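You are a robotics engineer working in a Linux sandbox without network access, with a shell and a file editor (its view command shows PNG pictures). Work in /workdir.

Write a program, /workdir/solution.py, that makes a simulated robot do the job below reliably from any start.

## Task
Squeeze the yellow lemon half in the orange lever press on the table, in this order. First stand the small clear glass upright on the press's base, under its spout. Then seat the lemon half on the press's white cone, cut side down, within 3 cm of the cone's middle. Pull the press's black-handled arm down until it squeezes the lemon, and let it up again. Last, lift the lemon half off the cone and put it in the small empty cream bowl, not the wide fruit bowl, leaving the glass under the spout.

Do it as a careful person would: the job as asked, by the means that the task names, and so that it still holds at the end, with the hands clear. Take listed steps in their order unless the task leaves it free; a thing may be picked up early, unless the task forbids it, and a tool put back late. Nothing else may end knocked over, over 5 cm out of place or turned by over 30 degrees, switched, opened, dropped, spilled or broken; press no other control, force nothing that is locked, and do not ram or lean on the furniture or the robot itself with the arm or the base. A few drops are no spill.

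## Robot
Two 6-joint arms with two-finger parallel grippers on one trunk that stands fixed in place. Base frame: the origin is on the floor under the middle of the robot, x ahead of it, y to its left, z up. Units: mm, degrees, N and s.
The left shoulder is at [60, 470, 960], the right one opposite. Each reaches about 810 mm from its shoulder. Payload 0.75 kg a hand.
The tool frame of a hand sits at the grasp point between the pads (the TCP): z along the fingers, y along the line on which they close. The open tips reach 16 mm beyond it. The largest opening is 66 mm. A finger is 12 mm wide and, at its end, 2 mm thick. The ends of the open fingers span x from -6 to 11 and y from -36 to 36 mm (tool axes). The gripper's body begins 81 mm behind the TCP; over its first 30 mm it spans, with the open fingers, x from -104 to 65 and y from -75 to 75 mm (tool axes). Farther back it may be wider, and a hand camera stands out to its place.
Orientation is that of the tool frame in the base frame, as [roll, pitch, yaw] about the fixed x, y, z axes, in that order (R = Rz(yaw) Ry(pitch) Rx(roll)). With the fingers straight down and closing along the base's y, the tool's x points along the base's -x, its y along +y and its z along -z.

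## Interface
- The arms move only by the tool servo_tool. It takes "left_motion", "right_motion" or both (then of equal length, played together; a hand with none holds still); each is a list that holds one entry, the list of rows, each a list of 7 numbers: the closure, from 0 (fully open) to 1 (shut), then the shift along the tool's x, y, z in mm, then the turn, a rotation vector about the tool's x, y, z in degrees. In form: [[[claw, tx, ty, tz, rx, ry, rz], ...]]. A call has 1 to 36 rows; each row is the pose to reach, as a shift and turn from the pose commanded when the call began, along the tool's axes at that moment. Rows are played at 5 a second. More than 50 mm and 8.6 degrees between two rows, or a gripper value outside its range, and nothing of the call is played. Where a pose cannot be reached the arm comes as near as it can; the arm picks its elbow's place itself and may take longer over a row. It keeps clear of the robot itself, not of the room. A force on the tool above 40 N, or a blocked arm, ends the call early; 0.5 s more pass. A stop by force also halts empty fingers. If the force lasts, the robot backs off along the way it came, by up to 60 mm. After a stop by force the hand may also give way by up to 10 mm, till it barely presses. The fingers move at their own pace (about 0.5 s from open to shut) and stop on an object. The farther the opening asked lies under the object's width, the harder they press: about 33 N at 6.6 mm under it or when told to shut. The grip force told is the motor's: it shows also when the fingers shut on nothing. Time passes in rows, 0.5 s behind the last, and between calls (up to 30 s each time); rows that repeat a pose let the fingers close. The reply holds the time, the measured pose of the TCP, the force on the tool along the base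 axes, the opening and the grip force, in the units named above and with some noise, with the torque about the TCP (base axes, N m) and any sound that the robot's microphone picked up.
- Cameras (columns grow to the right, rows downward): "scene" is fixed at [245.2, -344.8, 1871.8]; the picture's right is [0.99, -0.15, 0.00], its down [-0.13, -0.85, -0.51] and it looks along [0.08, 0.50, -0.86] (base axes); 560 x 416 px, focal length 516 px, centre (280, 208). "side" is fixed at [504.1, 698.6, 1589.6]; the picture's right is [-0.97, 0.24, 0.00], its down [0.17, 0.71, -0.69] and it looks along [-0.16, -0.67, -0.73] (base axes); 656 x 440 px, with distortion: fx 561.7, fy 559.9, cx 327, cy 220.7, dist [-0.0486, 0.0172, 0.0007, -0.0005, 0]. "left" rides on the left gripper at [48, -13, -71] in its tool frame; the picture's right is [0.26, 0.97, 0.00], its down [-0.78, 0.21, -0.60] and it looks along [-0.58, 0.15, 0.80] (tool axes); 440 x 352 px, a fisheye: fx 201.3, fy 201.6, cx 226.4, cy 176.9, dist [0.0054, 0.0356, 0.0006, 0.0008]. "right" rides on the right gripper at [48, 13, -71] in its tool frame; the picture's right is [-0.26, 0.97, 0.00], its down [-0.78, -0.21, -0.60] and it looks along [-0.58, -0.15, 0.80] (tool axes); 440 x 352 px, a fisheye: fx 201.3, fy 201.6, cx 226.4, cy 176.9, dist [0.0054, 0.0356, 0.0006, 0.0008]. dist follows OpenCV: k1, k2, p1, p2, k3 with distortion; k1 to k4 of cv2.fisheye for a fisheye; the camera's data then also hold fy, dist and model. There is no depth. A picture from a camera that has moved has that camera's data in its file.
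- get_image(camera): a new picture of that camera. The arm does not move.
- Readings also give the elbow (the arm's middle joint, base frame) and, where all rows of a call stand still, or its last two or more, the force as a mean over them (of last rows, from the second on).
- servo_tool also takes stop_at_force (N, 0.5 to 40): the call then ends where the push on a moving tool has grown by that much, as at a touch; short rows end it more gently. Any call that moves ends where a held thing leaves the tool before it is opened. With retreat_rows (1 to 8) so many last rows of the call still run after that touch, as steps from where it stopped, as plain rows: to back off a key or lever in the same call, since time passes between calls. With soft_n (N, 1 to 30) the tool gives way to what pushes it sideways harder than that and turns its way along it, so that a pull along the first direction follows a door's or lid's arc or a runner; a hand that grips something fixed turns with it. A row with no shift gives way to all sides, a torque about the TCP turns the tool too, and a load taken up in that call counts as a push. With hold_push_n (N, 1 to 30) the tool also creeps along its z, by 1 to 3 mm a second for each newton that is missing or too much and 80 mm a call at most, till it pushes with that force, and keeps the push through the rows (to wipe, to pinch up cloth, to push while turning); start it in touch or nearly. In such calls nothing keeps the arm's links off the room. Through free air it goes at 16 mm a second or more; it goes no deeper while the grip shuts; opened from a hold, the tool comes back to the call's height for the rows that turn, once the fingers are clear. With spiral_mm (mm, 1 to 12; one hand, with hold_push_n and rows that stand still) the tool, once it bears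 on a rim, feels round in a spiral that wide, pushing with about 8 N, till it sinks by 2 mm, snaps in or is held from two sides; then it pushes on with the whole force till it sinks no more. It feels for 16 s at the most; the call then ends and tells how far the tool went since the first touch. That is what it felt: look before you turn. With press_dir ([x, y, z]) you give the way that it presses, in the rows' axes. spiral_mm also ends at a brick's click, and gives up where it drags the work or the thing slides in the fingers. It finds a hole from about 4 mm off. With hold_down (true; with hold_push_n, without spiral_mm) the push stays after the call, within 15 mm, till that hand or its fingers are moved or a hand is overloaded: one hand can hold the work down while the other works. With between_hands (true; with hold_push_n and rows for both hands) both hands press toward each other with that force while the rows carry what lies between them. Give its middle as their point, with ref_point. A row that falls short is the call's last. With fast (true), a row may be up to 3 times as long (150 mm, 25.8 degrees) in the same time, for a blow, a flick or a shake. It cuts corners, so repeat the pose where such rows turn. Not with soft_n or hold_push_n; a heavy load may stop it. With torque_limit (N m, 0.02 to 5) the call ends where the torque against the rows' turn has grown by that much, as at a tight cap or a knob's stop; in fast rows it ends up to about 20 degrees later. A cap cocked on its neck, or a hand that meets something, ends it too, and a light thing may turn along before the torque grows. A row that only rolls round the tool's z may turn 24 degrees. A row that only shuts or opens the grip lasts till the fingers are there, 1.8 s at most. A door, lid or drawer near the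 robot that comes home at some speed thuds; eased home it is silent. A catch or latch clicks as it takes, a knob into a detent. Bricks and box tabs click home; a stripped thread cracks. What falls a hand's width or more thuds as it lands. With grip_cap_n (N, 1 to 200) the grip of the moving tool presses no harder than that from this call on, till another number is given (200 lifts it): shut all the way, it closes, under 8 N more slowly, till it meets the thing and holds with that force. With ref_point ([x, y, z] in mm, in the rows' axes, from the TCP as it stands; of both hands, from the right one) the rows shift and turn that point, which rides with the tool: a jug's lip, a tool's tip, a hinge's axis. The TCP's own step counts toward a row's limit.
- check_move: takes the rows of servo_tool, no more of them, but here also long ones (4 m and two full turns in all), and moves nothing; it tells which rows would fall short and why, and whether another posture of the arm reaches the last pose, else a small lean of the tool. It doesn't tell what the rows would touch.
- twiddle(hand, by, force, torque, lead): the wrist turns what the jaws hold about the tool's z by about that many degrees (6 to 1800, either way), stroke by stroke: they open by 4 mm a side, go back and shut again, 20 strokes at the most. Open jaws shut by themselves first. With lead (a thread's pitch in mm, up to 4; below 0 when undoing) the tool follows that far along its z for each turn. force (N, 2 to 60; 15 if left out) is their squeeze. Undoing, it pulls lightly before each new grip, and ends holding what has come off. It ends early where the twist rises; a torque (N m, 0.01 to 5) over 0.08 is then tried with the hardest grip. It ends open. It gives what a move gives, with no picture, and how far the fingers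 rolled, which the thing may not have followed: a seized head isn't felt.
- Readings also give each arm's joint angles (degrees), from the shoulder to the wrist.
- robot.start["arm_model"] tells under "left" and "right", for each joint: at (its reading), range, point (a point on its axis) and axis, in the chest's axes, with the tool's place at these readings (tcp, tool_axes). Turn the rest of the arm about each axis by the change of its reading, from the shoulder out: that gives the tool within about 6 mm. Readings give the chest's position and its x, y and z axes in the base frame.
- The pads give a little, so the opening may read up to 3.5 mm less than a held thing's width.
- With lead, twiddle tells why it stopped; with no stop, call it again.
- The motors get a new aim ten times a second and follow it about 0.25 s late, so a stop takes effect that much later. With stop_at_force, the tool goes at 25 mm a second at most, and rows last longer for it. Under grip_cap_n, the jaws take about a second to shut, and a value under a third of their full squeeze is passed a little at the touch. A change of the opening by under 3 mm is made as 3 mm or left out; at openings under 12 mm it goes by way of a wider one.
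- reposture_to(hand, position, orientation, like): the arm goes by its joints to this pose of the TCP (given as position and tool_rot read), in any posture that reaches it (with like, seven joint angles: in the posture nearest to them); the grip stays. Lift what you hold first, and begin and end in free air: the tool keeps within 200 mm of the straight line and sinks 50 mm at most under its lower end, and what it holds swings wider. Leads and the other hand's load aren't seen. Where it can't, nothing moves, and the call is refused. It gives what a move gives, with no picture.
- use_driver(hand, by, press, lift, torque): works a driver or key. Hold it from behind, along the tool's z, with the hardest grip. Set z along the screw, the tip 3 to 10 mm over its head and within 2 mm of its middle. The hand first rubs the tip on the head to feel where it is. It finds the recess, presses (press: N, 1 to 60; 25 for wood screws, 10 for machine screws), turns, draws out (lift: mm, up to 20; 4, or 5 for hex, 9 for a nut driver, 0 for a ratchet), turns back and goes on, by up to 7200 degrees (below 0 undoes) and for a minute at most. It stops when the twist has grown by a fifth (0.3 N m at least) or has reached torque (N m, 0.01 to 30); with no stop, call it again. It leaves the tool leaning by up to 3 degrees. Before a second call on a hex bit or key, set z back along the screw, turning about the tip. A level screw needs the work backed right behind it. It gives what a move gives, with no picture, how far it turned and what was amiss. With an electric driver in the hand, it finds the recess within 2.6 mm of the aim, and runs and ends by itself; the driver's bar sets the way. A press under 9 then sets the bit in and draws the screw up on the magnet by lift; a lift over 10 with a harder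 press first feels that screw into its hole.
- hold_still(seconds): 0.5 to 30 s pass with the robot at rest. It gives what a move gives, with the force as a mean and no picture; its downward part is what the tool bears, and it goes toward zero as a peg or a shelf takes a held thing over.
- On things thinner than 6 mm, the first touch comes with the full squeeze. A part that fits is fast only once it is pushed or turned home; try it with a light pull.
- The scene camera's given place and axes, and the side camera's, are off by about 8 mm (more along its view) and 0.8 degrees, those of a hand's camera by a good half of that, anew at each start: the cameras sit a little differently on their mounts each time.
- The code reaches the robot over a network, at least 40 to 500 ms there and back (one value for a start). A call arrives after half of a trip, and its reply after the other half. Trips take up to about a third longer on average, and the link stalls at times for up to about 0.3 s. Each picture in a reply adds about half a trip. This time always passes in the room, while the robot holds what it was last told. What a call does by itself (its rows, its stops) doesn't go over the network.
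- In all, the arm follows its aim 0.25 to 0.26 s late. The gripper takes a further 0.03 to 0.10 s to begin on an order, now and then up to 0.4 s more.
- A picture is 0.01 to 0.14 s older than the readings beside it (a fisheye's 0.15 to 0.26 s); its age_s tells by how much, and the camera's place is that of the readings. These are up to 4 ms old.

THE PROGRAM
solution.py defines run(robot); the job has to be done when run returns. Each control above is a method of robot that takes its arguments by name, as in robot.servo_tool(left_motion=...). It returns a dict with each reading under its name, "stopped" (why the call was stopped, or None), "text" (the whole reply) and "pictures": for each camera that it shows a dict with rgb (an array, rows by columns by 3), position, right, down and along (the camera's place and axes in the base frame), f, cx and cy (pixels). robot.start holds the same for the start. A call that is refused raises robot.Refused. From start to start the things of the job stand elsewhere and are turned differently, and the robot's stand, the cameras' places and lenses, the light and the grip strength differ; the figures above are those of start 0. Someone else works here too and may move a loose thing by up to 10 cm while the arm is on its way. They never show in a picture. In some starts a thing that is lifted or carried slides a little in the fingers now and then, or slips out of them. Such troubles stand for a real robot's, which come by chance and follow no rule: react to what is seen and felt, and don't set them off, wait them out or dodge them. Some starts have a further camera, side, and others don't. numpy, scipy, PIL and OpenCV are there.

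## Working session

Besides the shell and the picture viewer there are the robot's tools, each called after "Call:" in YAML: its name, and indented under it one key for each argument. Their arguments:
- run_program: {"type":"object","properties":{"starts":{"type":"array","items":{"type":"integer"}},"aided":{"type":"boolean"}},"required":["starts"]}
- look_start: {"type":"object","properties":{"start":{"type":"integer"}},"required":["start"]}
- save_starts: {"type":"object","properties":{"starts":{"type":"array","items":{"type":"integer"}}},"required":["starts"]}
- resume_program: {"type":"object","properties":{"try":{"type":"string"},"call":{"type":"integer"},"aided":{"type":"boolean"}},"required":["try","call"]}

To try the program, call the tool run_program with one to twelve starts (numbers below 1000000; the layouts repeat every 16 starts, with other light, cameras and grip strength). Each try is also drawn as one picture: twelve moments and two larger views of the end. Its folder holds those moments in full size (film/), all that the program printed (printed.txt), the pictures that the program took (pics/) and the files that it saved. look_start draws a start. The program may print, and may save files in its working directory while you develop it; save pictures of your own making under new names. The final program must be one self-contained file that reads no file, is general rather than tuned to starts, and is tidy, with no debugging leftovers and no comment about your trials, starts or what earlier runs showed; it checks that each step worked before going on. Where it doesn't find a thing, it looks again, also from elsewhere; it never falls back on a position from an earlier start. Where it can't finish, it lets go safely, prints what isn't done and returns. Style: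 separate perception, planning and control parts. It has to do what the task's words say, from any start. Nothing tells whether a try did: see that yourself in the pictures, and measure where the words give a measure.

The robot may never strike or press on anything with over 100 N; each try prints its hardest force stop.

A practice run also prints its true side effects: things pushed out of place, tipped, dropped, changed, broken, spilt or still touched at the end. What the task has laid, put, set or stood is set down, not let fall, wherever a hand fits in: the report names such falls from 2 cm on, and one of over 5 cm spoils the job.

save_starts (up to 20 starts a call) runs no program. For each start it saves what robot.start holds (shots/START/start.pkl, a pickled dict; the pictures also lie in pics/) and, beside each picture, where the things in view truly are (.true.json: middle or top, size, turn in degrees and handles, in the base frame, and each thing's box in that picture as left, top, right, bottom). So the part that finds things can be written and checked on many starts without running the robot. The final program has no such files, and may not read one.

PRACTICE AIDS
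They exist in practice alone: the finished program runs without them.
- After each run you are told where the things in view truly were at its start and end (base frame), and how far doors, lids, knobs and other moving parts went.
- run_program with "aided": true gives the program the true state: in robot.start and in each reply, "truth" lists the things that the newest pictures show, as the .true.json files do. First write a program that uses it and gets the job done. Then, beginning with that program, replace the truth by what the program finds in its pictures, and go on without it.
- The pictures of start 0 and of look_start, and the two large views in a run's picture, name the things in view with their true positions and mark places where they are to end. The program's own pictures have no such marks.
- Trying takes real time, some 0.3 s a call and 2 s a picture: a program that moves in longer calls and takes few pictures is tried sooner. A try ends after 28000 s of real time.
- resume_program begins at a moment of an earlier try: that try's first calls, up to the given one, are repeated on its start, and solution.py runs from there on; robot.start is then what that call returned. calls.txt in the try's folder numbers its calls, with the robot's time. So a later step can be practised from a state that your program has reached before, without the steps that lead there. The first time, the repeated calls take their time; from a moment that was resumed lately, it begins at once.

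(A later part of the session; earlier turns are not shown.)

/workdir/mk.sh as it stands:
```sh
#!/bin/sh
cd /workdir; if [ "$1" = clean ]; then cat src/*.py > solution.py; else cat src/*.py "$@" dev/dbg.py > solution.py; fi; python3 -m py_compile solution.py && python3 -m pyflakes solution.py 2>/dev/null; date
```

View /workdir/v/m.png

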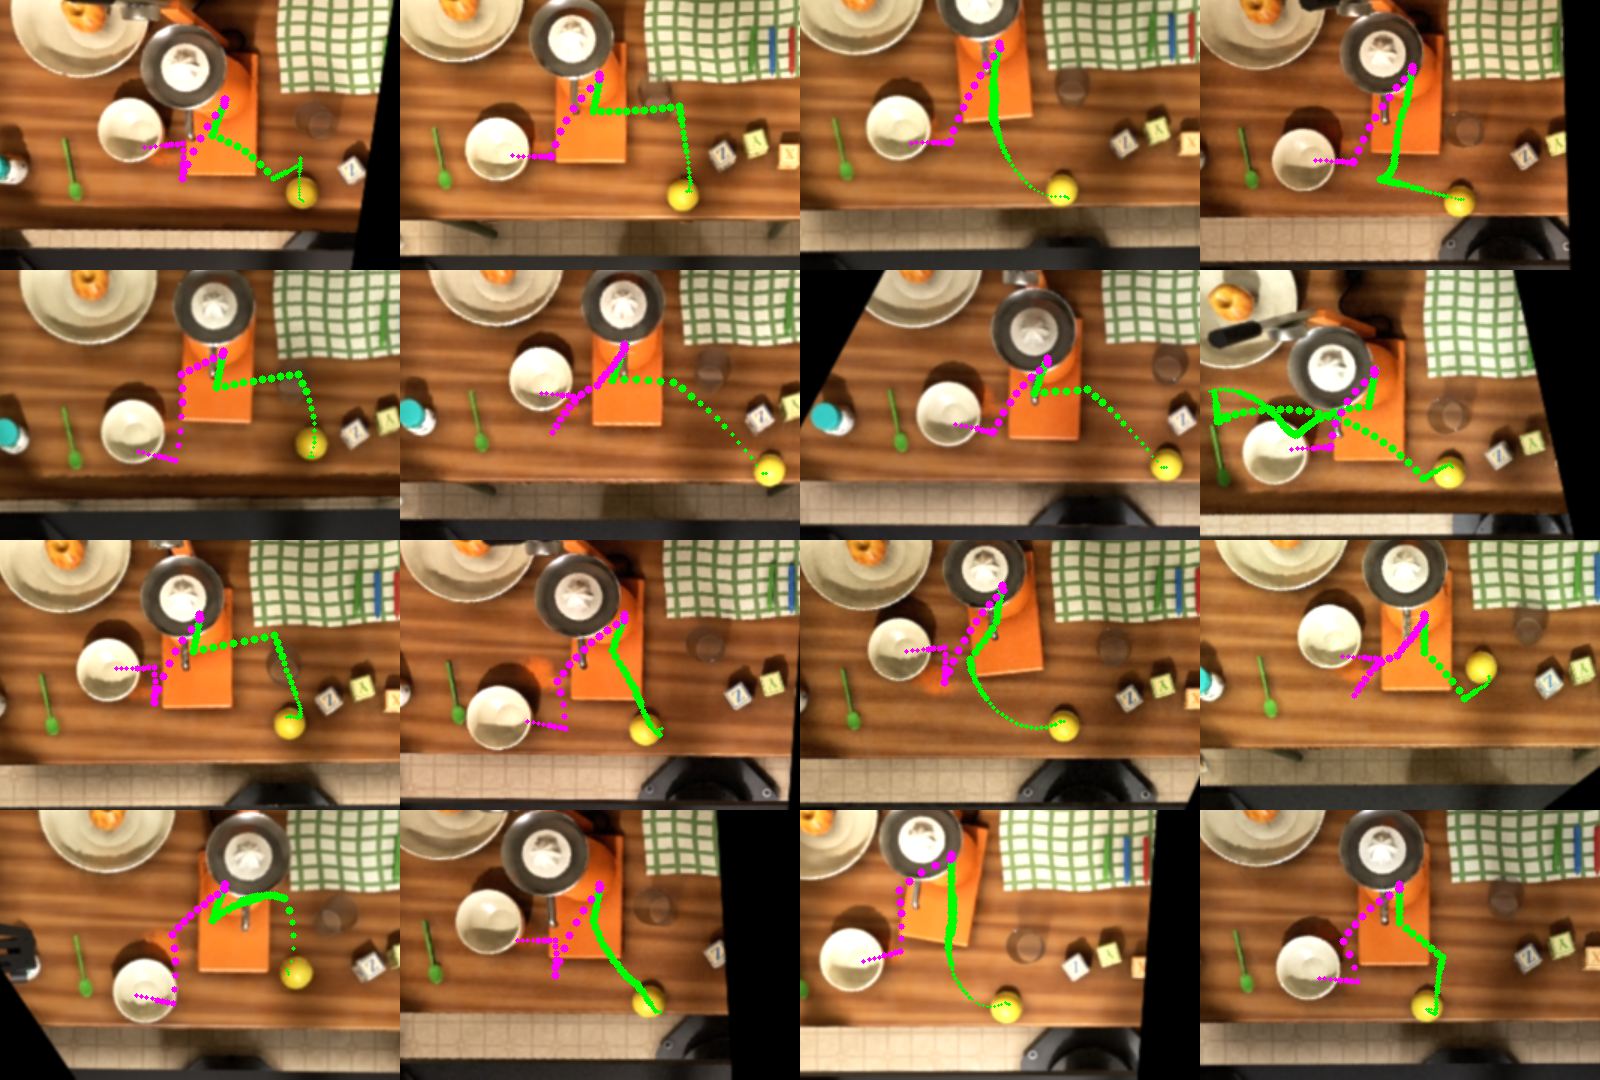

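```bash
cd /workdir; python3 dev/lint.py; cp -r src src_v10; ./mk.sh; cat dev/dbg.py
```

```text
unused ['_', 'run']
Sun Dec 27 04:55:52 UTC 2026


# ---------------------------------------------------------------- development only
import pickle, time as _time, traceback as _tb, builtins as _bi
np.set_printoptions(precision=1, suppress=True, linewidth=220)
LOG = []; TXT = []; SPY = []
def D(*a): TXT.append(' '.join(map(str, a)))
def print(*a, **k):
    D('PRINT', *a); _bi.print(*a, **k)
    import sys
    if sys.exc_info()[0] and not issubclass(sys.exc_info()[0], Trouble): D(_tb.format_exc())
def _flush():
    pickle.dump(LOG, open('log.pkl', 'wb')); open('dbg.txt', 'w').write('\n'.join(TXT) + '\n')
def _rec(self, f):
    cam, o = self.scene(f.values)
    if LOG: LOG[-1].setdefault('fits', []).append((cam.project(o.points).astype(np.float32), f.shown, f.matched, f.values))
    return f
_solve = EdgeFitter.solve; _refine = EdgeFitter.refine
EdgeFitter.solve = lambda self, *a, **k: _rec(self, _solve(self, *a, **k))
def _refine2(self, v, exact=False):
    f = _refine(self, v, exact)
    if exact and LOG:
        if np.any(v) and LOG[-1].get('fits'): LOG[-1]['coarse'] = LOG[-1]['fits'].pop()
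        _rec(self, f)
    return f
EdgeFitter.refine = _refine2
def _cnt():
    f = LOG[-1]['fits'][-1]; return f'{f[2].sum()}/{f[1].sum()}'
class Spy:
    def __init__(s, r): s.r = r; s.start = r.start; s.Refused = r.Refused; s.truth = {}; s.n = 0; s.last = r.start; s._t(r.start); SPY.append(s)
    def _t(s, rep):
        tr = rep.get('truth'); s.fresh = set()
        for t in (tr['things'] if isinstance(tr, dict) else tr) if tr else []: s.truth[t['name']] = t; s.fresh.add(t['name'])
    def servo_tool(s, **k):
        rep = s.r.servo_tool(**k); s.n += 1; s.last = rep
        h = 'left' if 'left_motion' in k else 'right'
        LOG.append(dict(n=s.n, kind='move', args=k, read={a: b for a, b in rep.items() if a not in ('pictures', 'truth')}))
        extra = ' '.join(l for l in rep['text'].split('\n') if not l.startswith(('left_', 'right_', 'chest', 'clock', 'left joints', 'right joints')))
        who = [f.name for f in _tb.extract_stack() if f.name not in ('_send', 'follow', 'servo_tool')][-2:]
        D(f"  #{s.n} t={rep['clock']} {h[0]} {'.'.join(who)} r{len(k[h+'_motion'][0])} p={rep[h+'_position']} F={rep[h+'_wrist_force']} w={rep[h+'_grip_width']} gf={rep[h+'_grip_force']}", ('STOP ' + str(rep['stopped'])) if rep['stopped'] else '', ('EXTRA ' + extra[:200]) if extra.strip() else '')
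        return rep
    def get_image(s, **k):
        rep = s.r.get_image(**k); s.n += 1; s._t(rep)
        LOG.append(dict(n=s.n, kind='pic', cam=k['camera'], pic=rep['pictures'][k['camera']], truth=dict(s.truth), fresh=set(s.fresh), read={a: b for a, b in s.last.items() if a not in ('pictures', 'truth', 'text')}))
        if k['camera'] not in ('left', 'right'): D(f"  #{s.n} picture {k['camera']}")
        return rep
    def __getattr__(s, a): return getattr(s.r, a)
def _true_press():
    T = SPY[0].truth
    if 'citrus press arm' not in T or 'juice spout stand' not in T: return None
    pv = np.array(T['citrus press arm']['pivot'][:2]); st = np.array(T['juice spout stand']['top'][:2]); u = unit(pv - st)
    return Pose(np.r_[(pv - 82 * u + st + 117 * u) / 2, 745.], turn(azimuth_of(u) * UP))
_N = dict(glass=('juice glass', 45), lemon=('lemon half', 18), bowl=('dessert bowl', 25.7))
def _vs(view, name, p):
    P = _true_press(); n, h = _N[name]; t = SPY[0].truth.get(n)
    if P is None or t is None: return ''
    s = f"| true{'' if n in SPY[0].fresh else '(old)'} {t['centre']} tilt {t['tilt']}"
    if p is not None: s += f" err {P.then(view.press.inverse()).outward(p.outward(h * UP)) - t['centre']}"
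    return s
_hv = HandView.__init__
def _hv2(self, eye, picture, opening, press, lemon):
    LOG[-1]['state'] = dict(nudge=eye.nudge.copy(), offsets=eye.offsets.copy(), cov=eye.covariance.copy(), shifts=list(eye.mount_shifts), fixed=eye.fixed_at, opening=opening, press=(press.position, press.axes), given=(eye.given_mount.position, eye.given_mount.axes), lemon=lemon and (lemon.position, lemon.axes))
    e0 = copy.copy(eye); e0.nudge = eye.nudge.copy()
    _hv(self, eye, picture, opening, press, lemon); T = SPY[0].truth; LOG[-1]['tool'] = (self.tool.position, self.tool.axes)
    D(f"  #{LOG[-1]['n']} view press={self.sees_press} {_cnt()} new={e0.pose(self.joints).nudge_to(self.tool)} tool={self.tool.position}", *([f"G{T['juice glass']['centre']}/{T['juice glass']['tilt']}"] if opening < 15 and 'juice glass' in T else []))
HandView.__init__ = _hv2
_loc = HandView.locate
def _loc2(self, name, place, *a, **k):
    r = _loc(self, name, place, *a, **k)
    D(f"     locate {name} {_cnt()} shift={LOG[-1]['fits'][-1][3]} -> {r and r.position}", _vs(self, name, r)); return r
HandView.locate = _loc2
_lp = HandView.lemon_pose
def _lp2(self, guesses, *a, **k):
    n = len(LOG[-1].get('fits', [])); r = _lp(self, guesses, *a, **k); fw = forward_of(self.tool); lf = np.cross(UP, fw)
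    if len(guesses) > 1: LOG[-1]['fits'][n:] = LOG[-1]['fits'][-1:]
    o = ''
    if r is not None:
        d = r.outward(LEMON_MIDDLE) - self.press.outward(CONE_TOP * UP + LEMON_MIDDLE)
        o = f"held {self.tool.inward(r.position)} lean f/l {np.degrees(np.arcsin([r.axes[:,2] @ fw, r.axes[:,2] @ lf]))} vs cone f/l/u {np.array([d @ fw, d @ lf, d[2]])}"
        LOG[-1]['lemon'] = (r.position, r.axes, fw)
    D(f"     lemon_pose x{len(guesses)} {_cnt()}", o or 'None', _vs(self, 'lemon', r)); return r
HandView.lemon_pose = _lp2
_ct = HandView.cone_top
def _ct2(self):
    r = _ct(self); fw = forward_of(self.tool); d = LOG[-1]['fits'][-1][3]; LOG[-1]['cone'] = r
    D(f"     cone_top {_cnt()} f/l/u {np.array([d @ fw, d @ np.cross(UP, fw), d[2]])}", 'None' if r is None else ''); return r
HandView.cone_top = _ct2
def _wrap_plan(n):
    f = globals()[n]
    def g(*a, **k):
        r = f(*a, **k)
        if sum(x.name == 'g' for x in _tb.extract_stack()) == 1: D(f"PLAN {n} {r.merit:.2f}", *([f"tilt {r.grasp.tilt:.0f} y {r.grasp.tool.position[1]:.0f} az {r.azimuth:.0f}"] if r.grasp else []))
        return r
    globals()[n] = g
for _n in ('plan_glass_pick', 'plan_glass_carry', 'plan_lemon_pick', 'plan_lemon_seat', 'plan_lemon_lay', 'plan_lever'): _wrap_plan(_n)
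def _wrap_step(c, n):
    f = getattr(c, n)
    def h(self, *a, **k):
        D('STEP', n, *[x for x in a if isinstance(x, str)]); LOG and LOG[-1].setdefault('steps', []).append(n)
        r = f(self, *a, **k); L = self.layout
        D('END', n, r, *([f'{x} {getattr(L, x) and getattr(L, x).position}' for x in ('press', 'glass', 'lemon', 'bowl')] if L else [])); return r
    h.__name__ = n; setattr(c, n, h)
for _n in ('look_around', 'stand_glass', 'seat_lemon', 'squeeze_lemon', 'bowl_lemon', '_shift_lemon', 'keep_glass_under_spout'): _wrap_step(Job, _n)
_wrap_step(Lookout, 'find_again'); _wrap_step(Handling, '_stroke')
_run = run
def run(robot):
    try: _run(Spy(robot))
    except Exception: D(_tb.format_exc()); raise
    finally: _flush(); _bi.print('cpu', round(_time.process_time()), 'calls', len(LOG))
```

Call:
run_program:
  starts: [4004,4007,4005,4006,412,413,414,415,400,409,411,402]
  aided: true

```text
start 4004: the program ran to its end; ended at 275 s after 120 calls; force stops 0; side effects: none; picture: runs/034_start4004/film.png
truly, at the start (base frame, mm): juice glass middle [420.0, -39.0, 790.0], turned 37.0 degrees; juice spout stand top [411.0, 109.0, 760.0], turned -93.0 degrees; lemon half middle [316.0, -77.0, 763.0], turned 99.0 degrees; citrus press middle [489.0, 106.0, 858.0], turned -93.0 degrees; citrus press arm middle [566.0, 102.0, 1098.0], turned to -0.0 degrees (shut 0.0, open 78.0); dessert bowl middle [333.0, 269.0, 771.0], turned -102.0 degrees; carrot baby food jar lid middle [330.0, 510.0, 808.0], turned -90.0 degrees; carrot baby food jar middle [330.0, 510.0, 778.0], turned -90.0 degrees; toddler spoon middle [330.0, 400.0, 748.0], turned 102.0 degrees; letter block middle [330.0, -290.0, 765.0], turned 90.0 degrees
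truly, at the end (base frame, mm): juice glass middle [408.0, 109.0, 806.0], turned 35.0 degrees; juice spout stand top [411.0, 109.0, 760.0], turned -93.0 degrees; lemon half middle [326.0, 273.0, 773.0], turned 158.0 degrees; citrus press middle [489.0, 106.0, 858.0], turned -93.0 degrees; citrus press arm middle [566.0, 102.0, 1098.0], turned to -0.0 degrees (shut 0.0, open 78.0); dessert bowl middle [333.0, 269.0, 771.0], turned -102.0 degrees; carrot baby food jar lid middle [330.0, 510.0, 808.0], turned -90.0 degrees; carrot baby food jar middle [330.0, 510.0, 778.0], turned -90.0 degrees; toddler spoon middle [330.0, 400.0, 748.0], turned 102.0 degrees; letter block middle [330.0, -290.0, 765.0], turned 90.0 degrees
truly, parts that move: citrus press arm turns from 0 (shut) to 78 (open) degrees: -0 at the start, -0 to 62.9 on the way, -0 at the end; reamer cone slides from 0 (shut) to 4 (open) mm: -0 at the start, -0 to 4 on the way, -0 at the end; nook window sash slides from 0 (shut) to 470 (open) mm: -0 at the start, -0 to -0 on the way, -0 at the end
stand_glass: the glass is not where it was
seat_lemon: the left arm was stopped: stopped in row 6 (left hand): the held thing left the tool; the commanded pose is now the measured one
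cpu 64 calls 120

start 4007: the program ran to its end; ended at 288 s after 132 calls; force stops 0; side effects: none; picture: runs/034_start4007/film.png
truly, at the start (base frame, mm): juice glass middle [408.0, 29.0, 790.0], turned -110.0 degrees; juice spout stand top [373.0, 200.0, 760.0], turned -90.0 degrees; lemon half middle [295.0, 44.0, 763.0], turned 69.0 degrees; citrus press middle [451.0, 200.0, 858.0], turned -90.0 degrees; citrus press arm middle [528.0, 200.0, 1098.0], turned to -0.0 degrees (shut 0.0, open 78.0); dessert bowl middle [339.0, 364.0, 771.0], turned 76.0 degrees; carrot baby food jar lid middle [330.0, 610.0, 808.0], turned -90.0 degrees; reamer cone middle [490.0, 200.0, 914.0], slid to -0.0 (shut 0.0, open 4.0); toddler spoon middle [330.0, 500.0, 748.0], turned 102.0 degrees; carrot baby food jar middle [330.0, 610.0, 778.0], turned -90.0 degrees
truly, at the end (base frame, mm): juice glass middle [374.0, 208.0, 806.0], turned -81.0 degrees; juice spout stand top [373.0, 200.0, 760.0], turned -90.0 degrees; lemon half middle [333.0, 365.0, 773.0], turned 4.0 degrees; citrus press middle [451.0, 200.0, 858.0], turned -90.0 degrees; citrus press arm middle [528.0, 200.0, 1098.0], turned to -0.0 degrees (shut 0.0, open 78.0); dessert bowl middle [339.0, 364.0, 771.0], turned 76.0 degrees; carrot baby food jar lid middle [330.0, 610.0, 808.0], turned -90.0 degrees; carrot baby food jar middle [330.0, 610.0, 778.0], turned -90.0 degrees; reamer cone middle [490.0, 200.0, 914.0], slid to -0.0 (shut 0.0, open 4.0); toddler spoon middle [330.0, 500.0, 748.0], turned 102.0 degrees
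truly, parts that move: citrus press arm turns from 0 (shut) to 78 (open) degrees: -0 at the start, -0 to 62.9 on the way, -0 at the end; reamer cone slides from 0 (shut) to 4 (open) mm: -0 at the start, -0 to 4 on the way, -0 at the end; left table drawer slides from 0 (shut) to 260 (open) mm: 0 at the start, 0 to 0 on the way, 0 at the end; nook window sash slides from 0 (shut) to 470 (open) mm: -0 at the start, -0 to -0 on the way, -0 at the end
seat_lemon: the left arm was stopped: stopped in row 19 (left hand): the held thing left the tool; the commanded pose is now the measured one
cpu 57 calls 132

start 4005: the program ran to its end; ended at 208 s after 96 calls; force stops 0; side effects: none; picture: runs/034_start4005/film.png
truly, at the start (base frame, mm): juice glass middle [463.0, -63.0, 790.0], turned -57.0 degrees; juice spout stand top [423.0, 100.0, 760.0], turned -90.0 degrees; lemon half middle [284.0, -184.0, 763.0], turned -98.0 degrees; citrus press middle [501.0, 100.0, 858.0], turned -90.0 degrees; citrus press arm middle [578.0, 100.0, 1098.0], turned to -0.0 degrees (shut 0.0, open 78.0); dessert bowl middle [450.0, 264.0, 771.0], turned -163.0 degrees; carrot baby food jar lid middle [380.0, 510.0, 808.0], turned -90.0 degrees; carrot baby food jar middle [380.0, 510.0, 778.0], turned -90.0 degrees; toddler spoon middle [380.0, 400.0, 748.0], turned 102.0 degrees; letter block middle [380.0, -290.0, 765.0], turned 90.0 degrees
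truly, at the end (base frame, mm): juice glass middle [425.0, 95.0, 806.0], turned -54.0 degrees; juice spout stand top [423.0, 100.0, 760.0], turned -90.0 degrees; lemon half middle [448.0, 266.0, 771.0], turned -46.0 degrees; citrus press middle [501.0, 100.0, 858.0], turned -90.0 degrees; citrus press arm middle [578.0, 100.0, 1098.0], turned to -0.0 degrees (shut 0.0, open 78.0); dessert bowl middle [450.0, 264.0, 771.0], turned -163.0 degrees; carrot baby food jar lid middle [380.0, 510.0, 808.0], turned -90.0 degrees; carrot baby food jar middle [380.0, 510.0, 778.0], turned -90.0 degrees; toddler spoon middle [380.0, 400.0, 748.0], turned 102.0 degrees; letter block middle [380.0, -290.0, 765.0], turned 90.0 degrees
truly, parts that move: citrus press arm turns from 0 (shut) to 78 (open) degrees: -0 at the start, -0 to 62.9 on the way, -0 at the end; reamer cone slides from 0 (shut) to 4 (open) mm: -0 at the start, -0 to 4 on the way, -0 at the end; left table drawer slides from 0 (shut) to 260 (open) mm: 0 at the start, 0 to 0 on the way, 0 at the end; nook window sash slides from 0 (shut) to 470 (open) mm: -0 at the start, -0 to -0 on the way, -0 at the end
cpu 38 calls 96

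start 4006: the program ran to its end; ended at 394 s after 153 calls; force stops 0; side effects: none; picture: runs/034_start4006/film.png
truly, at the start (base frame, mm): juice glass middle [480.0, -183.0, 790.0], turned 31.0 degrees; juice spout stand top [396.0, 58.0, 760.0], turned -91.0 degrees; lemon half middle [295.0, -183.0, 763.0], turned 95.0 degrees; citrus press middle [474.0, 56.0, 858.0], turned -91.0 degrees; citrus press arm middle [551.0, 55.0, 1098.0], turned to -0.0 degrees (shut 0.0, open 78.0); dessert bowl middle [388.0, 234.0, 771.0], turned 89.0 degrees; carrot baby food jar lid middle [380.0, 460.0, 808.0], turned -90.0 degrees; carrot baby food jar middle [380.0, 460.0, 778.0], turned -90.0 degrees; letter block middle [380.0, -340.0, 765.0], turned 90.0 degrees; toddler spoon middle [380.0, 350.0, 748.0], turned 102.0 degrees
truly, at the end (base frame, mm): juice glass middle [390.0, 61.0, 806.0], turned 35.0 degrees; juice spout stand top [396.0, 57.0, 760.0], turned -91.0 degrees; lemon half middle [385.0, 235.0, 772.0], turned -164.0 degrees; citrus press middle [474.0, 56.0, 858.0], turned -91.0 degrees; citrus press arm middle [551.0, 55.0, 1098.0], turned to -0.0 degrees (shut 0.0, open 78.0); dessert bowl middle [388.0, 234.0, 771.0], turned 89.0 degrees; carrot baby food jar lid middle [380.0, 460.0, 808.0], turned -90.0 degrees; carrot baby food jar middle [380.0, 460.0, 778.0], turned -90.0 degrees; letter block middle [380.0, -340.0, 765.0], turned 90.0 degrees; toddler spoon middle [380.0, 350.0, 748.0], turned 102.0 degrees
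truly, parts that move: citrus press arm turns from 0 (shut) to 78 (open) degrees: -0 at the start, -0 to 62.9 on the way, -0 at the end; reamer cone slides from 0 (shut) to 4 (open) mm: -0 at the start, -0 to 4 on the way, -0 at the end; left table drawer slides from 0 (shut) to 260 (open) mm: 0 at the start, 0 to 0 on the way, 0 at the end; right table drawer slides from 0 (shut) to 260 (open) mm: 0 at the start, 0 to 0 on the way, 0 at the end; nook window sash slides from 0 (shut) to 470 (open) mm: -0 at the start, -0 to -0 on the way, -0 at the end
seat_lemon: the left arm was stopped: stopped in row 6 (left hand): the held thing left the tool; the commanded pose is now the measured one
seat_lemon: the left arm was stopped: stopped in row 5 (left hand): the held thing left the tool; the commanded pose is now the measured one
seat_lemon: the lemon lies otherwise than planned
seat_lemon: the lemon has slid in the fingers
cpu 64 calls 153

start 412: the program ran to its end; ended at 277 s after 107 calls; force stops 0; side effects: none; picture: runs/034_start412/film.png
truly, at the start (base frame, mm): juice glass middle [467.0, -83.0, 790.0], turned -83.0 degrees; juice spout stand top [423.0, 100.0, 760.0], turned -90.0 degrees; lemon half middle [371.0, -25.0, 763.0], turned 111.0 degrees; citrus press middle [501.0, 100.0, 858.0], turned -90.0 degrees; citrus press arm middle [578.0, 100.0, 1098.0], turned to -0.0 degrees (shut 0.0, open 78.0); dessert bowl middle [326.0, 273.0, 771.0], turned 13.0 degrees; carrot baby food jar lid middle [380.0, 510.0, 808.0], turned -90.0 degrees; carrot baby food jar middle [380.0, 510.0, 778.0], turned -90.0 degrees; toddler spoon middle [380.0, 400.0, 748.0], turned 102.0 degrees; letter block middle [380.0, -290.0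, 765.0], turned 90.0 degrees
truly, at the end (base frame, mm): juice glass middle [421.0, 104.0, 806.0], turned -75.0 degrees; juice spout stand top [423.0, 101.0, 760.0], turned -90.0 degrees; lemon half middle [325.0, 274.0, 771.0], turned 39.0 degrees; citrus press middle [501.0, 100.0, 858.0], turned -90.0 degrees; citrus press arm middle [578.0, 100.0, 1098.0], turned to -0.0 degrees (shut 0.0, open 78.0); dessert bowl middle [326.0, 273.0, 771.0], turned 13.0 degrees; carrot baby food jar lid middle [380.0, 510.0, 808.0], turned -90.0 degrees; carrot baby food jar middle [380.0, 510.0, 778.0], turned -90.0 degrees; toddler spoon middle [380.0, 400.0, 748.0], turned 102.0 degrees; letter block middle [380.0, -290.0, 765.0], turned 90.0 degrees
truly, parts that move: citrus press arm turns from 0 (shut) to 78 (open) degrees: -0 at the start, -0 to 62.9 on the way, -0 at the end; reamer cone slides from 0 (shut) to 4 (open) mm: -0 at the start, -0 to 4 on the way, -0 at the end; left table drawer slides from 0 (shut) to 260 (open) mm: 0 at the start, 0 to 0 on the way, 0 at the end; nook window sash slides from 0 (shut) to 470 (open) mm: -0 at the start, -0 to -0 on the way, -0 at the end
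stand_glass: the glass lies otherwise than planned
cpu 171 calls 107

start 413: the program ran to its end; ended at 266 s after 126 calls; force stops 0; side effects: none; picture: runs/034_start413/film.png
truly, at the start (base frame, mm): juice glass middle [463.0, 0.0, 790.0], turned -158.0 degrees; juice spout stand top [423.0, 150.0, 760.0], turned -90.0 degrees; lemon half middle [286.0, 29.0, 763.0], turned 90.0 degrees; citrus press middle [501.0, 150.0, 858.0], turned -90.0 degrees; citrus press arm middle [578.0, 150.0, 1098.0], turned to -0.0 degrees (shut 0.0, open 78.0); dessert bowl middle [436.0, 313.0, 771.0], turned 179.0 degrees; carrot baby food jar lid middle [380.0, 560.0, 808.0], turned -90.0 degrees; carrot baby food jar middle [380.0, 560.0, 778.0], turned -90.0 degrees; toddler spoon middle [380.0, 450.0, 748.0], turned 102.0 degrees
truly, at the end (base frame, mm): juice glass middle [416.0, 145.0, 806.0], turned -131.0 degrees; juice spout stand top [423.0, 150.0, 760.0], turned -90.0 degrees; lemon half middle [432.0, 314.0, 772.0], turned 151.0 degrees; citrus press middle [501.0, 150.0, 858.0], turned -90.0 degrees; citrus press arm middle [578.0, 150.0, 1098.0], turned to -0.0 degrees (shut 0.0, open 78.0); dessert bowl middle [436.0, 313.0, 771.0], turned 179.0 degrees; carrot baby food jar lid middle [380.0, 560.0, 808.0], turned -90.0 degrees; carrot baby food jar middle [380.0, 560.0, 778.0], turned -90.0 degrees; toddler spoon middle [380.0, 450.0, 748.0], turned 102.0 degrees
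truly, parts that move: citrus press arm turns from 0 (shut) to 78 (open) degrees: -0 at the start, -0 to 63.1 on the way, -0 at the end; reamer cone slides from 0 (shut) to 4 (open) mm: -0 at the start, -0 to 4 on the way, -0 at the end; left table drawer slides from 0 (shut) to 260 (open) mm: 0 at the start, 0 to 0 on the way, 0 at the end; right table drawer slides from 0 (shut) to 260 (open) mm: 0 at the start, 0 to 0 on the way, 0 at the end; nook window sash slides from 0 (shut) to 470 (open) mm: -0 at the start, -0 to -0 on the way, -0 at the end
stand_glass: the glass lies otherwise than planned
seat_lemon: the lemon has slid in the fingers
cpu 53 calls 126

start 414: the program ran to its end; ended at 207 s after 104 calls; force stops 0; side effects: none; picture: runs/034_start414/film.png
truly, at the start (base frame, mm): juice glass middle [419.0, 82.0, 790.0], turned 8.0 degrees; juice spout stand top [485.0, 267.0, 760.0], turned -100.0 degrees; lemon half middle [300.0, 131.0, 763.0], turned 176.0 degrees; citrus press middle [562.0, 253.0, 858.0], turned -100.0 degrees; citrus press arm middle [638.0, 240.0, 1098.0], turned to -0.0 degrees (shut 0.0, open 78.0); dessert bowl middle [395.0, 421.0, 771.0], turned -3.0 degrees; carrot baby food jar lid middle [380.0, 660.0, 808.0], turned -90.0 degrees; toddler spoon middle [380.0, 550.0, 748.0], turned 102.0 degrees; carrot baby food jar middle [380.0, 660.0, 778.0], turned -90.0 degrees; reamer cone middle [601.0, 247.0, 914.0], slid to -0.0 (shut 0.0, open 4.0)
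truly, at the end (base frame, mm): juice glass middle [481.0, 262.0, 806.0], turned 3.0 degrees; juice spout stand top [485.0, 267.0, 760.0], turned -100.0 degrees; lemon half middle [391.0, 422.0, 772.0], turned -71.0 degrees; citrus press middle [562.0, 253.0, 858.0], turned -100.0 degrees; citrus press arm middle [638.0, 240.0, 1098.0], turned to -0.0 degrees (shut 0.0, open 78.0); dessert bowl middle [395.0, 421.0, 771.0], turned -3.0 degrees; carrot baby food jar lid middle [380.0, 660.0, 808.0], turned -90.0 degrees; toddler spoon middle [380.0, 550.0, 748.0], turned 102.0 degrees; carrot baby food jar middle [380.0, 660.0, 778.0], turned -90.0 degrees; reamer cone middle [601.0, 247.0, 914.0], slid to -0.0 (shut 0.0, open 4.0)
truly, parts that move: citrus press arm turns from 0 (shut) to 78 (open) degrees: -0 at the start, -0 to 63.1 on the way, -0 at the end; reamer cone slides from 0 (shut) to 4 (open) mm: -0 at the start, -0 to 4 on the way, -0 at the end; nook window sash slides from 0 (shut) to 470 (open) mm: -0 at the start, -0 to -0 on the way, -0 at the end; left table drawer slides from 0 (shut) to 260 (open) mm: 0 at the start, 0 to 0 on the way, 0 at the end
cpu 42 calls 104

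start 415: the program ran to its end; ended at 197 s after 93 calls; force stops 0; side effects: none; picture: runs/034_start415/film.png
truly, at the start (base frame, mm): juice glass middle [487.0, -65.0, 790.0], turned 1.0 degrees; juice spout stand top [423.0, 150.0, 760.0], turned -90.0 degrees; lemon half middle [291.0, 87.0, 763.0], turned 125.0 degrees; citrus press middle [501.0, 150.0, 858.0], turned -90.0 degrees; citrus press arm middle [578.0, 150.0, 1098.0], turned to -0.0 degrees (shut 0.0, open 78.0); dessert bowl middle [360.0, 308.0, 771.0], turned -79.0 degrees; carrot baby food jar lid middle [380.0, 560.0, 808.0], turned -90.0 degrees; carrot baby food jar middle [380.0, 560.0, 778.0], turned -90.0 degrees; toddler spoon middle [380.0, 450.0, 748.0], turned 102.0 degrees
truly, at the end (base frame, mm): juice glass middle [416.0, 151.0, 806.0], turned -2.0 degrees; juice spout stand top [423.0, 150.0, 760.0], turned -90.0 degrees; lemon half middle [358.0, 310.0, 772.0], turned 171.0 degrees; citrus press middle [501.0, 150.0, 858.0], turned -90.0 degrees; citrus press arm middle [578.0, 150.0, 1098.0], turned to -0.0 degrees (shut 0.0, open 78.0); dessert bowl middle [360.0, 308.0, 771.0], turned -79.0 degrees; carrot baby food jar lid middle [380.0, 560.0, 808.0], turned -90.0 degrees; carrot baby food jar middle [380.0, 560.0, 778.0], turned -90.0 degrees; toddler spoon middle [380.0, 450.0, 748.0], turned 102.0 degrees
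truly, parts that move: citrus press arm turns from 0 (shut) to 78 (open) degrees: -0 at the start, -0 to 63 on the way, -0 at the end; reamer cone slides from 0 (shut) to 4 (open) mm: -0 at the start, -0 to 4 on the way, -0 at the end; left table drawer slides from 0 (shut) to 260 (open) mm: 0 at the start, 0 to 0 on the way, 0 at the end; nook window sash slides from 0 (shut) to 470 (open) mm: -0 at the start, -0 to -0 on the way, -0 at the end
cpu 44 calls 93

start 400: the program ran to its end; ended at 236 s after 118 calls; force stops 0; side effects: none; picture: runs/034_start400/film.png
truly, at the start (base frame, mm): juice glass middle [418.0, -98.0, 790.0], turned -31.0 degrees; juice spout stand top [373.0, 100.0, 760.0], turned -90.0 degrees; lemon half middle [287.0, -57.0, 763.0], turned -178.0 degrees; citrus press middle [451.0, 100.0, 858.0], turned -90.0 degrees; citrus press arm middle [528.0, 100.0, 1098.0], turned to -0.0 degrees (shut 0.0, open 78.0); dessert bowl middle [402.0, 258.0, 771.0], turned 82.0 degrees; carrot baby food jar lid middle [330.0, 510.0, 808.0], turned -90.0 degrees; carrot baby food jar middle [330.0, 510.0, 778.0], turned -90.0 degrees; toddler spoon middle [330.0, 400.0, 748.0], turned 102.0 degrees; letter block middle [330.0, -290.0, 765.0], turned 90.0 degrees
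truly, at the end (base frame, mm): juice glass middle [367.0, 103.0, 806.0], turned -13.0 degrees; juice spout stand top [373.0, 101.0, 760.0], turned -90.0 degrees; lemon half middle [399.0, 259.0, 772.0], turned -139.0 degrees; citrus press middle [451.0, 100.0, 858.0], turned -90.0 degrees; citrus press arm middle [528.0, 100.0, 1098.0], turned to -0.0 degrees (shut 0.0, open 78.0); dessert bowl middle [402.0, 258.0, 771.0], turned 82.0 degrees; carrot baby food jar lid middle [330.0, 510.0, 808.0], turned -90.0 degrees; carrot baby food jar middle [330.0, 510.0, 778.0], turned -90.0 degrees; toddler spoon middle [330.0, 400.0, 748.0], turned 102.0 degrees; letter block middle [330.0, -290.0, 765.0], turned 90.0 degrees
truly, parts that move: citrus press arm turns from 0 (shut) to 78 (open) degrees: -0 at the start, -0 to 63.1 on the way, -0 at the end; reamer cone slides from 0 (shut) to 4 (open) mm: -0 at the start, -0 to 4 on the way, -0 at the end; nook window sash slides from 0 (shut) to 470 (open) mm: -0 at the start, -0 to -0 on the way, -0 at the end
cpu 47 calls 118

start 409: the program ran to its end; ended at 214 s after 110 calls; force stops 0; side effects: none; picture: runs/034_start409/film.png
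truly, at the start (base frame, mm): juice glass middle [473.0, -101.0, 790.0], turned 103.0 degrees; juice spout stand top [423.0, 100.0, 760.0], turned -90.0 degrees; lemon half middle [313.0, 24.0, 763.0], turned -117.0 degrees; citrus press middle [501.0, 100.0, 858.0], turned -90.0 degrees; citrus press arm middle [578.0, 100.0, 1098.0], turned to -0.0 degrees (shut 0.0, open 78.0); dessert bowl middle [333.0, 290.0, 771.0], turned -86.0 degrees; carrot baby food jar lid middle [380.0, 510.0, 808.0], turned -90.0 degrees; carrot baby food jar middle [380.0, 510.0, 778.0], turned -90.0 degrees; toddler spoon middle [380.0, 400.0, 748.0], turned 102.0 degrees; letter block middle [380.0, -290.0, 765.0], turned 90.0 degrees
truly, at the end (base frame, mm): juice glass middle [423.0, 103.0, 806.0], turned 150.0 degrees; juice spout stand top [423.0, 101.0, 760.0], turned -90.0 degrees; lemon half middle [330.0, 293.0, 772.0], turned -93.0 degrees; citrus press middle [501.0, 100.0, 858.0], turned -90.0 degrees; citrus press arm middle [578.0, 100.0, 1098.0], turned to -0.0 degrees (shut 0.0, open 78.0); dessert bowl middle [333.0, 290.0, 771.0], turned -86.0 degrees; carrot baby food jar lid middle [380.0, 510.0, 808.0], turned -90.0 degrees; carrot baby food jar middle [380.0, 510.0, 778.0], turned -90.0 degrees; toddler spoon middle [380.0, 400.0, 748.0], turned 102.0 degrees; letter block middle [380.0, -290.0, 765.0], turned 90.0 degrees
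truly, parts that move: citrus press arm turns from 0 (shut) to 78 (open) degrees: -0 at the start, -0 to 62.9 on the way, -0 at the end; reamer cone slides from 0 (shut) to 4 (open) mm: -0 at the start, -0 to 4 on the way, -0 at the end; left table drawer slides from 0 (shut) to 260 (open) mm: 0 at the start, 0 to 0 on the way, 0 at the end; right table drawer slides from 0 (shut) to 260 (open) mm: 0 at the start, 0 to 0 on the way, 0 at the end; nook window sash slides from 0 (shut) to 470 (open) mm: -0 at the start, -0 to -0 on the way, -0 at the end
cpu 40 calls 110

start 411: the program ran to its end; ended at 283 s after 133 calls; force stops 0; side effects: none; picture: runs/034_start411/film.png
truly, at the start (base frame, mm): juice glass middle [487.0, -121.0, 790.0], turned -175.0 degrees; juice spout stand top [423.0, 100.0, 760.0], turned -90.0 degrees; lemon half middle [417.0, -28.0, 763.0], turned -17.0 degrees; citrus press middle [501.0, 100.0, 858.0], turned -90.0 degrees; citrus press arm middle [578.0, 100.0, 1098.0], turned to -0.0 degrees (shut 0.0, open 78.0); dessert bowl middle [464.0, 261.0, 771.0], turned 75.0 degrees; carrot baby food jar lid middle [380.0, 510.0, 808.0], turned -90.0 degrees; carrot baby food jar middle [380.0, 510.0, 778.0], turned -90.0 degrees; toddler spoon middle [380.0, 400.0, 748.0], turned 102.0 degrees; letter block middle [380.0, -290.0, 765.0], turned 90.0 degrees
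truly, at the end (base frame, mm): juice glass middle [420.0, 98.0, 806.0], turned -159.0 degrees; juice spout stand top [423.0, 100.0, 760.0], turned -90.0 degrees; lemon half middle [466.0, 267.0, 773.0], turned -128.0 degrees; citrus press middle [501.0, 100.0, 858.0], turned -90.0 degrees; citrus press arm middle [578.0, 100.0, 1098.0], turned to -0.0 degrees (shut 0.0, open 78.0); dessert bowl middle [464.0, 261.0, 771.0], turned 75.0 degrees; carrot baby food jar lid middle [380.0, 510.0, 808.0], turned -90.0 degrees; carrot baby food jar middle [380.0, 510.0, 778.0], turned -90.0 degrees; toddler spoon middle [380.0, 400.0, 748.0], turned 102.0 degrees; letter block middle [380.0, -290.0, 765.0], turned 90.0 degrees
truly, parts that move: citrus press arm turns from 0 (shut) to 78 (open) degrees: -0 at the start, -0 to 63 on the way, -0 at the end; reamer cone slides from 0 (shut) to 4 (open) mm: -0 at the start, -0 to 4 on the way, -0 at the end; right table drawer slides from 0 (shut) to 260 (open) mm: 0 at the start, 0 to 0 on the way, 0 at the end; left table drawer slides from 0 (shut) to 260 (open) mm: 0 at the start, 0 to 0 on the way, 0 at the end; nook window sash slides from 0 (shut) to 470 (open) mm: -0 at the start, -0 to -0 on the way, -0 at the end
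seat_lemon: the lemon has slid in the fingers
seat_lemon: the lemon has slid in the fingers
cpu 60 calls 133

start 402: the program ran to its end; ended at 196 s after 96 calls; force stops 0; side effects: none; picture: runs/034_start402/film.png
truly, at the start (base frame, mm): juice glass middle [482.0, -9.0, 790.0], turned -99.0 degrees; juice spout stand top [486.0, 142.0, 760.0], turned -86.0 degrees; lemon half middle [293.0, 13.0, 763.0], turned 100.0 degrees; citrus press middle [564.0, 148.0, 858.0], turned -86.0 degrees; citrus press arm middle [641.0, 153.0, 1098.0], turned to -0.0 degrees (shut 0.0, open 78.0); dessert bowl middle [411.0, 324.0, 771.0], turned 29.0 degrees; carrot baby food jar lid middle [380.0, 560.0, 808.0], turned -90.0 degrees; carrot baby food jar middle [380.0, 560.0, 778.0], turned -90.0 degrees; toddler spoon middle [380.0, 450.0, 748.0], turned 102.0 degrees
truly, at the end (base frame, mm): juice glass middle [482.0, 144.0, 806.0], turned -92.0 degrees; juice spout stand top [486.0, 142.0, 760.0], turned -86.0 degrees; lemon half middle [406.0, 325.0, 772.0], turned 180.0 degrees; citrus press middle [564.0, 148.0, 858.0], turned -86.0 degrees; citrus press arm middle [641.0, 153.0, 1098.0], turned to -0.0 degrees (shut 0.0, open 78.0); dessert bowl middle [411.0, 324.0, 771.0], turned 29.0 degrees; carrot baby food jar lid middle [380.0, 560.0, 808.0], turned -90.0 degrees; carrot baby food jar middle [380.0, 560.0, 778.0], turned -90.0 degrees; toddler spoon middle [380.0, 450.0, 748.0], turned 102.0 degrees
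truly, parts that move: citrus press arm turns from 0 (shut) to 78 (open) degrees: -0 at the start, -0 to 62.9 on the way, -0 at the end; reamer cone slides from 0 (shut) to 4 (open) mm: -0 at the start, -0 to 4 on the way, -0 at the end; nook window sash slides from 0 (shut) to 470 (open) mm: -0 at the start, -0 to -0 on the way, -0 at the end
cpu 38 calls 96
```

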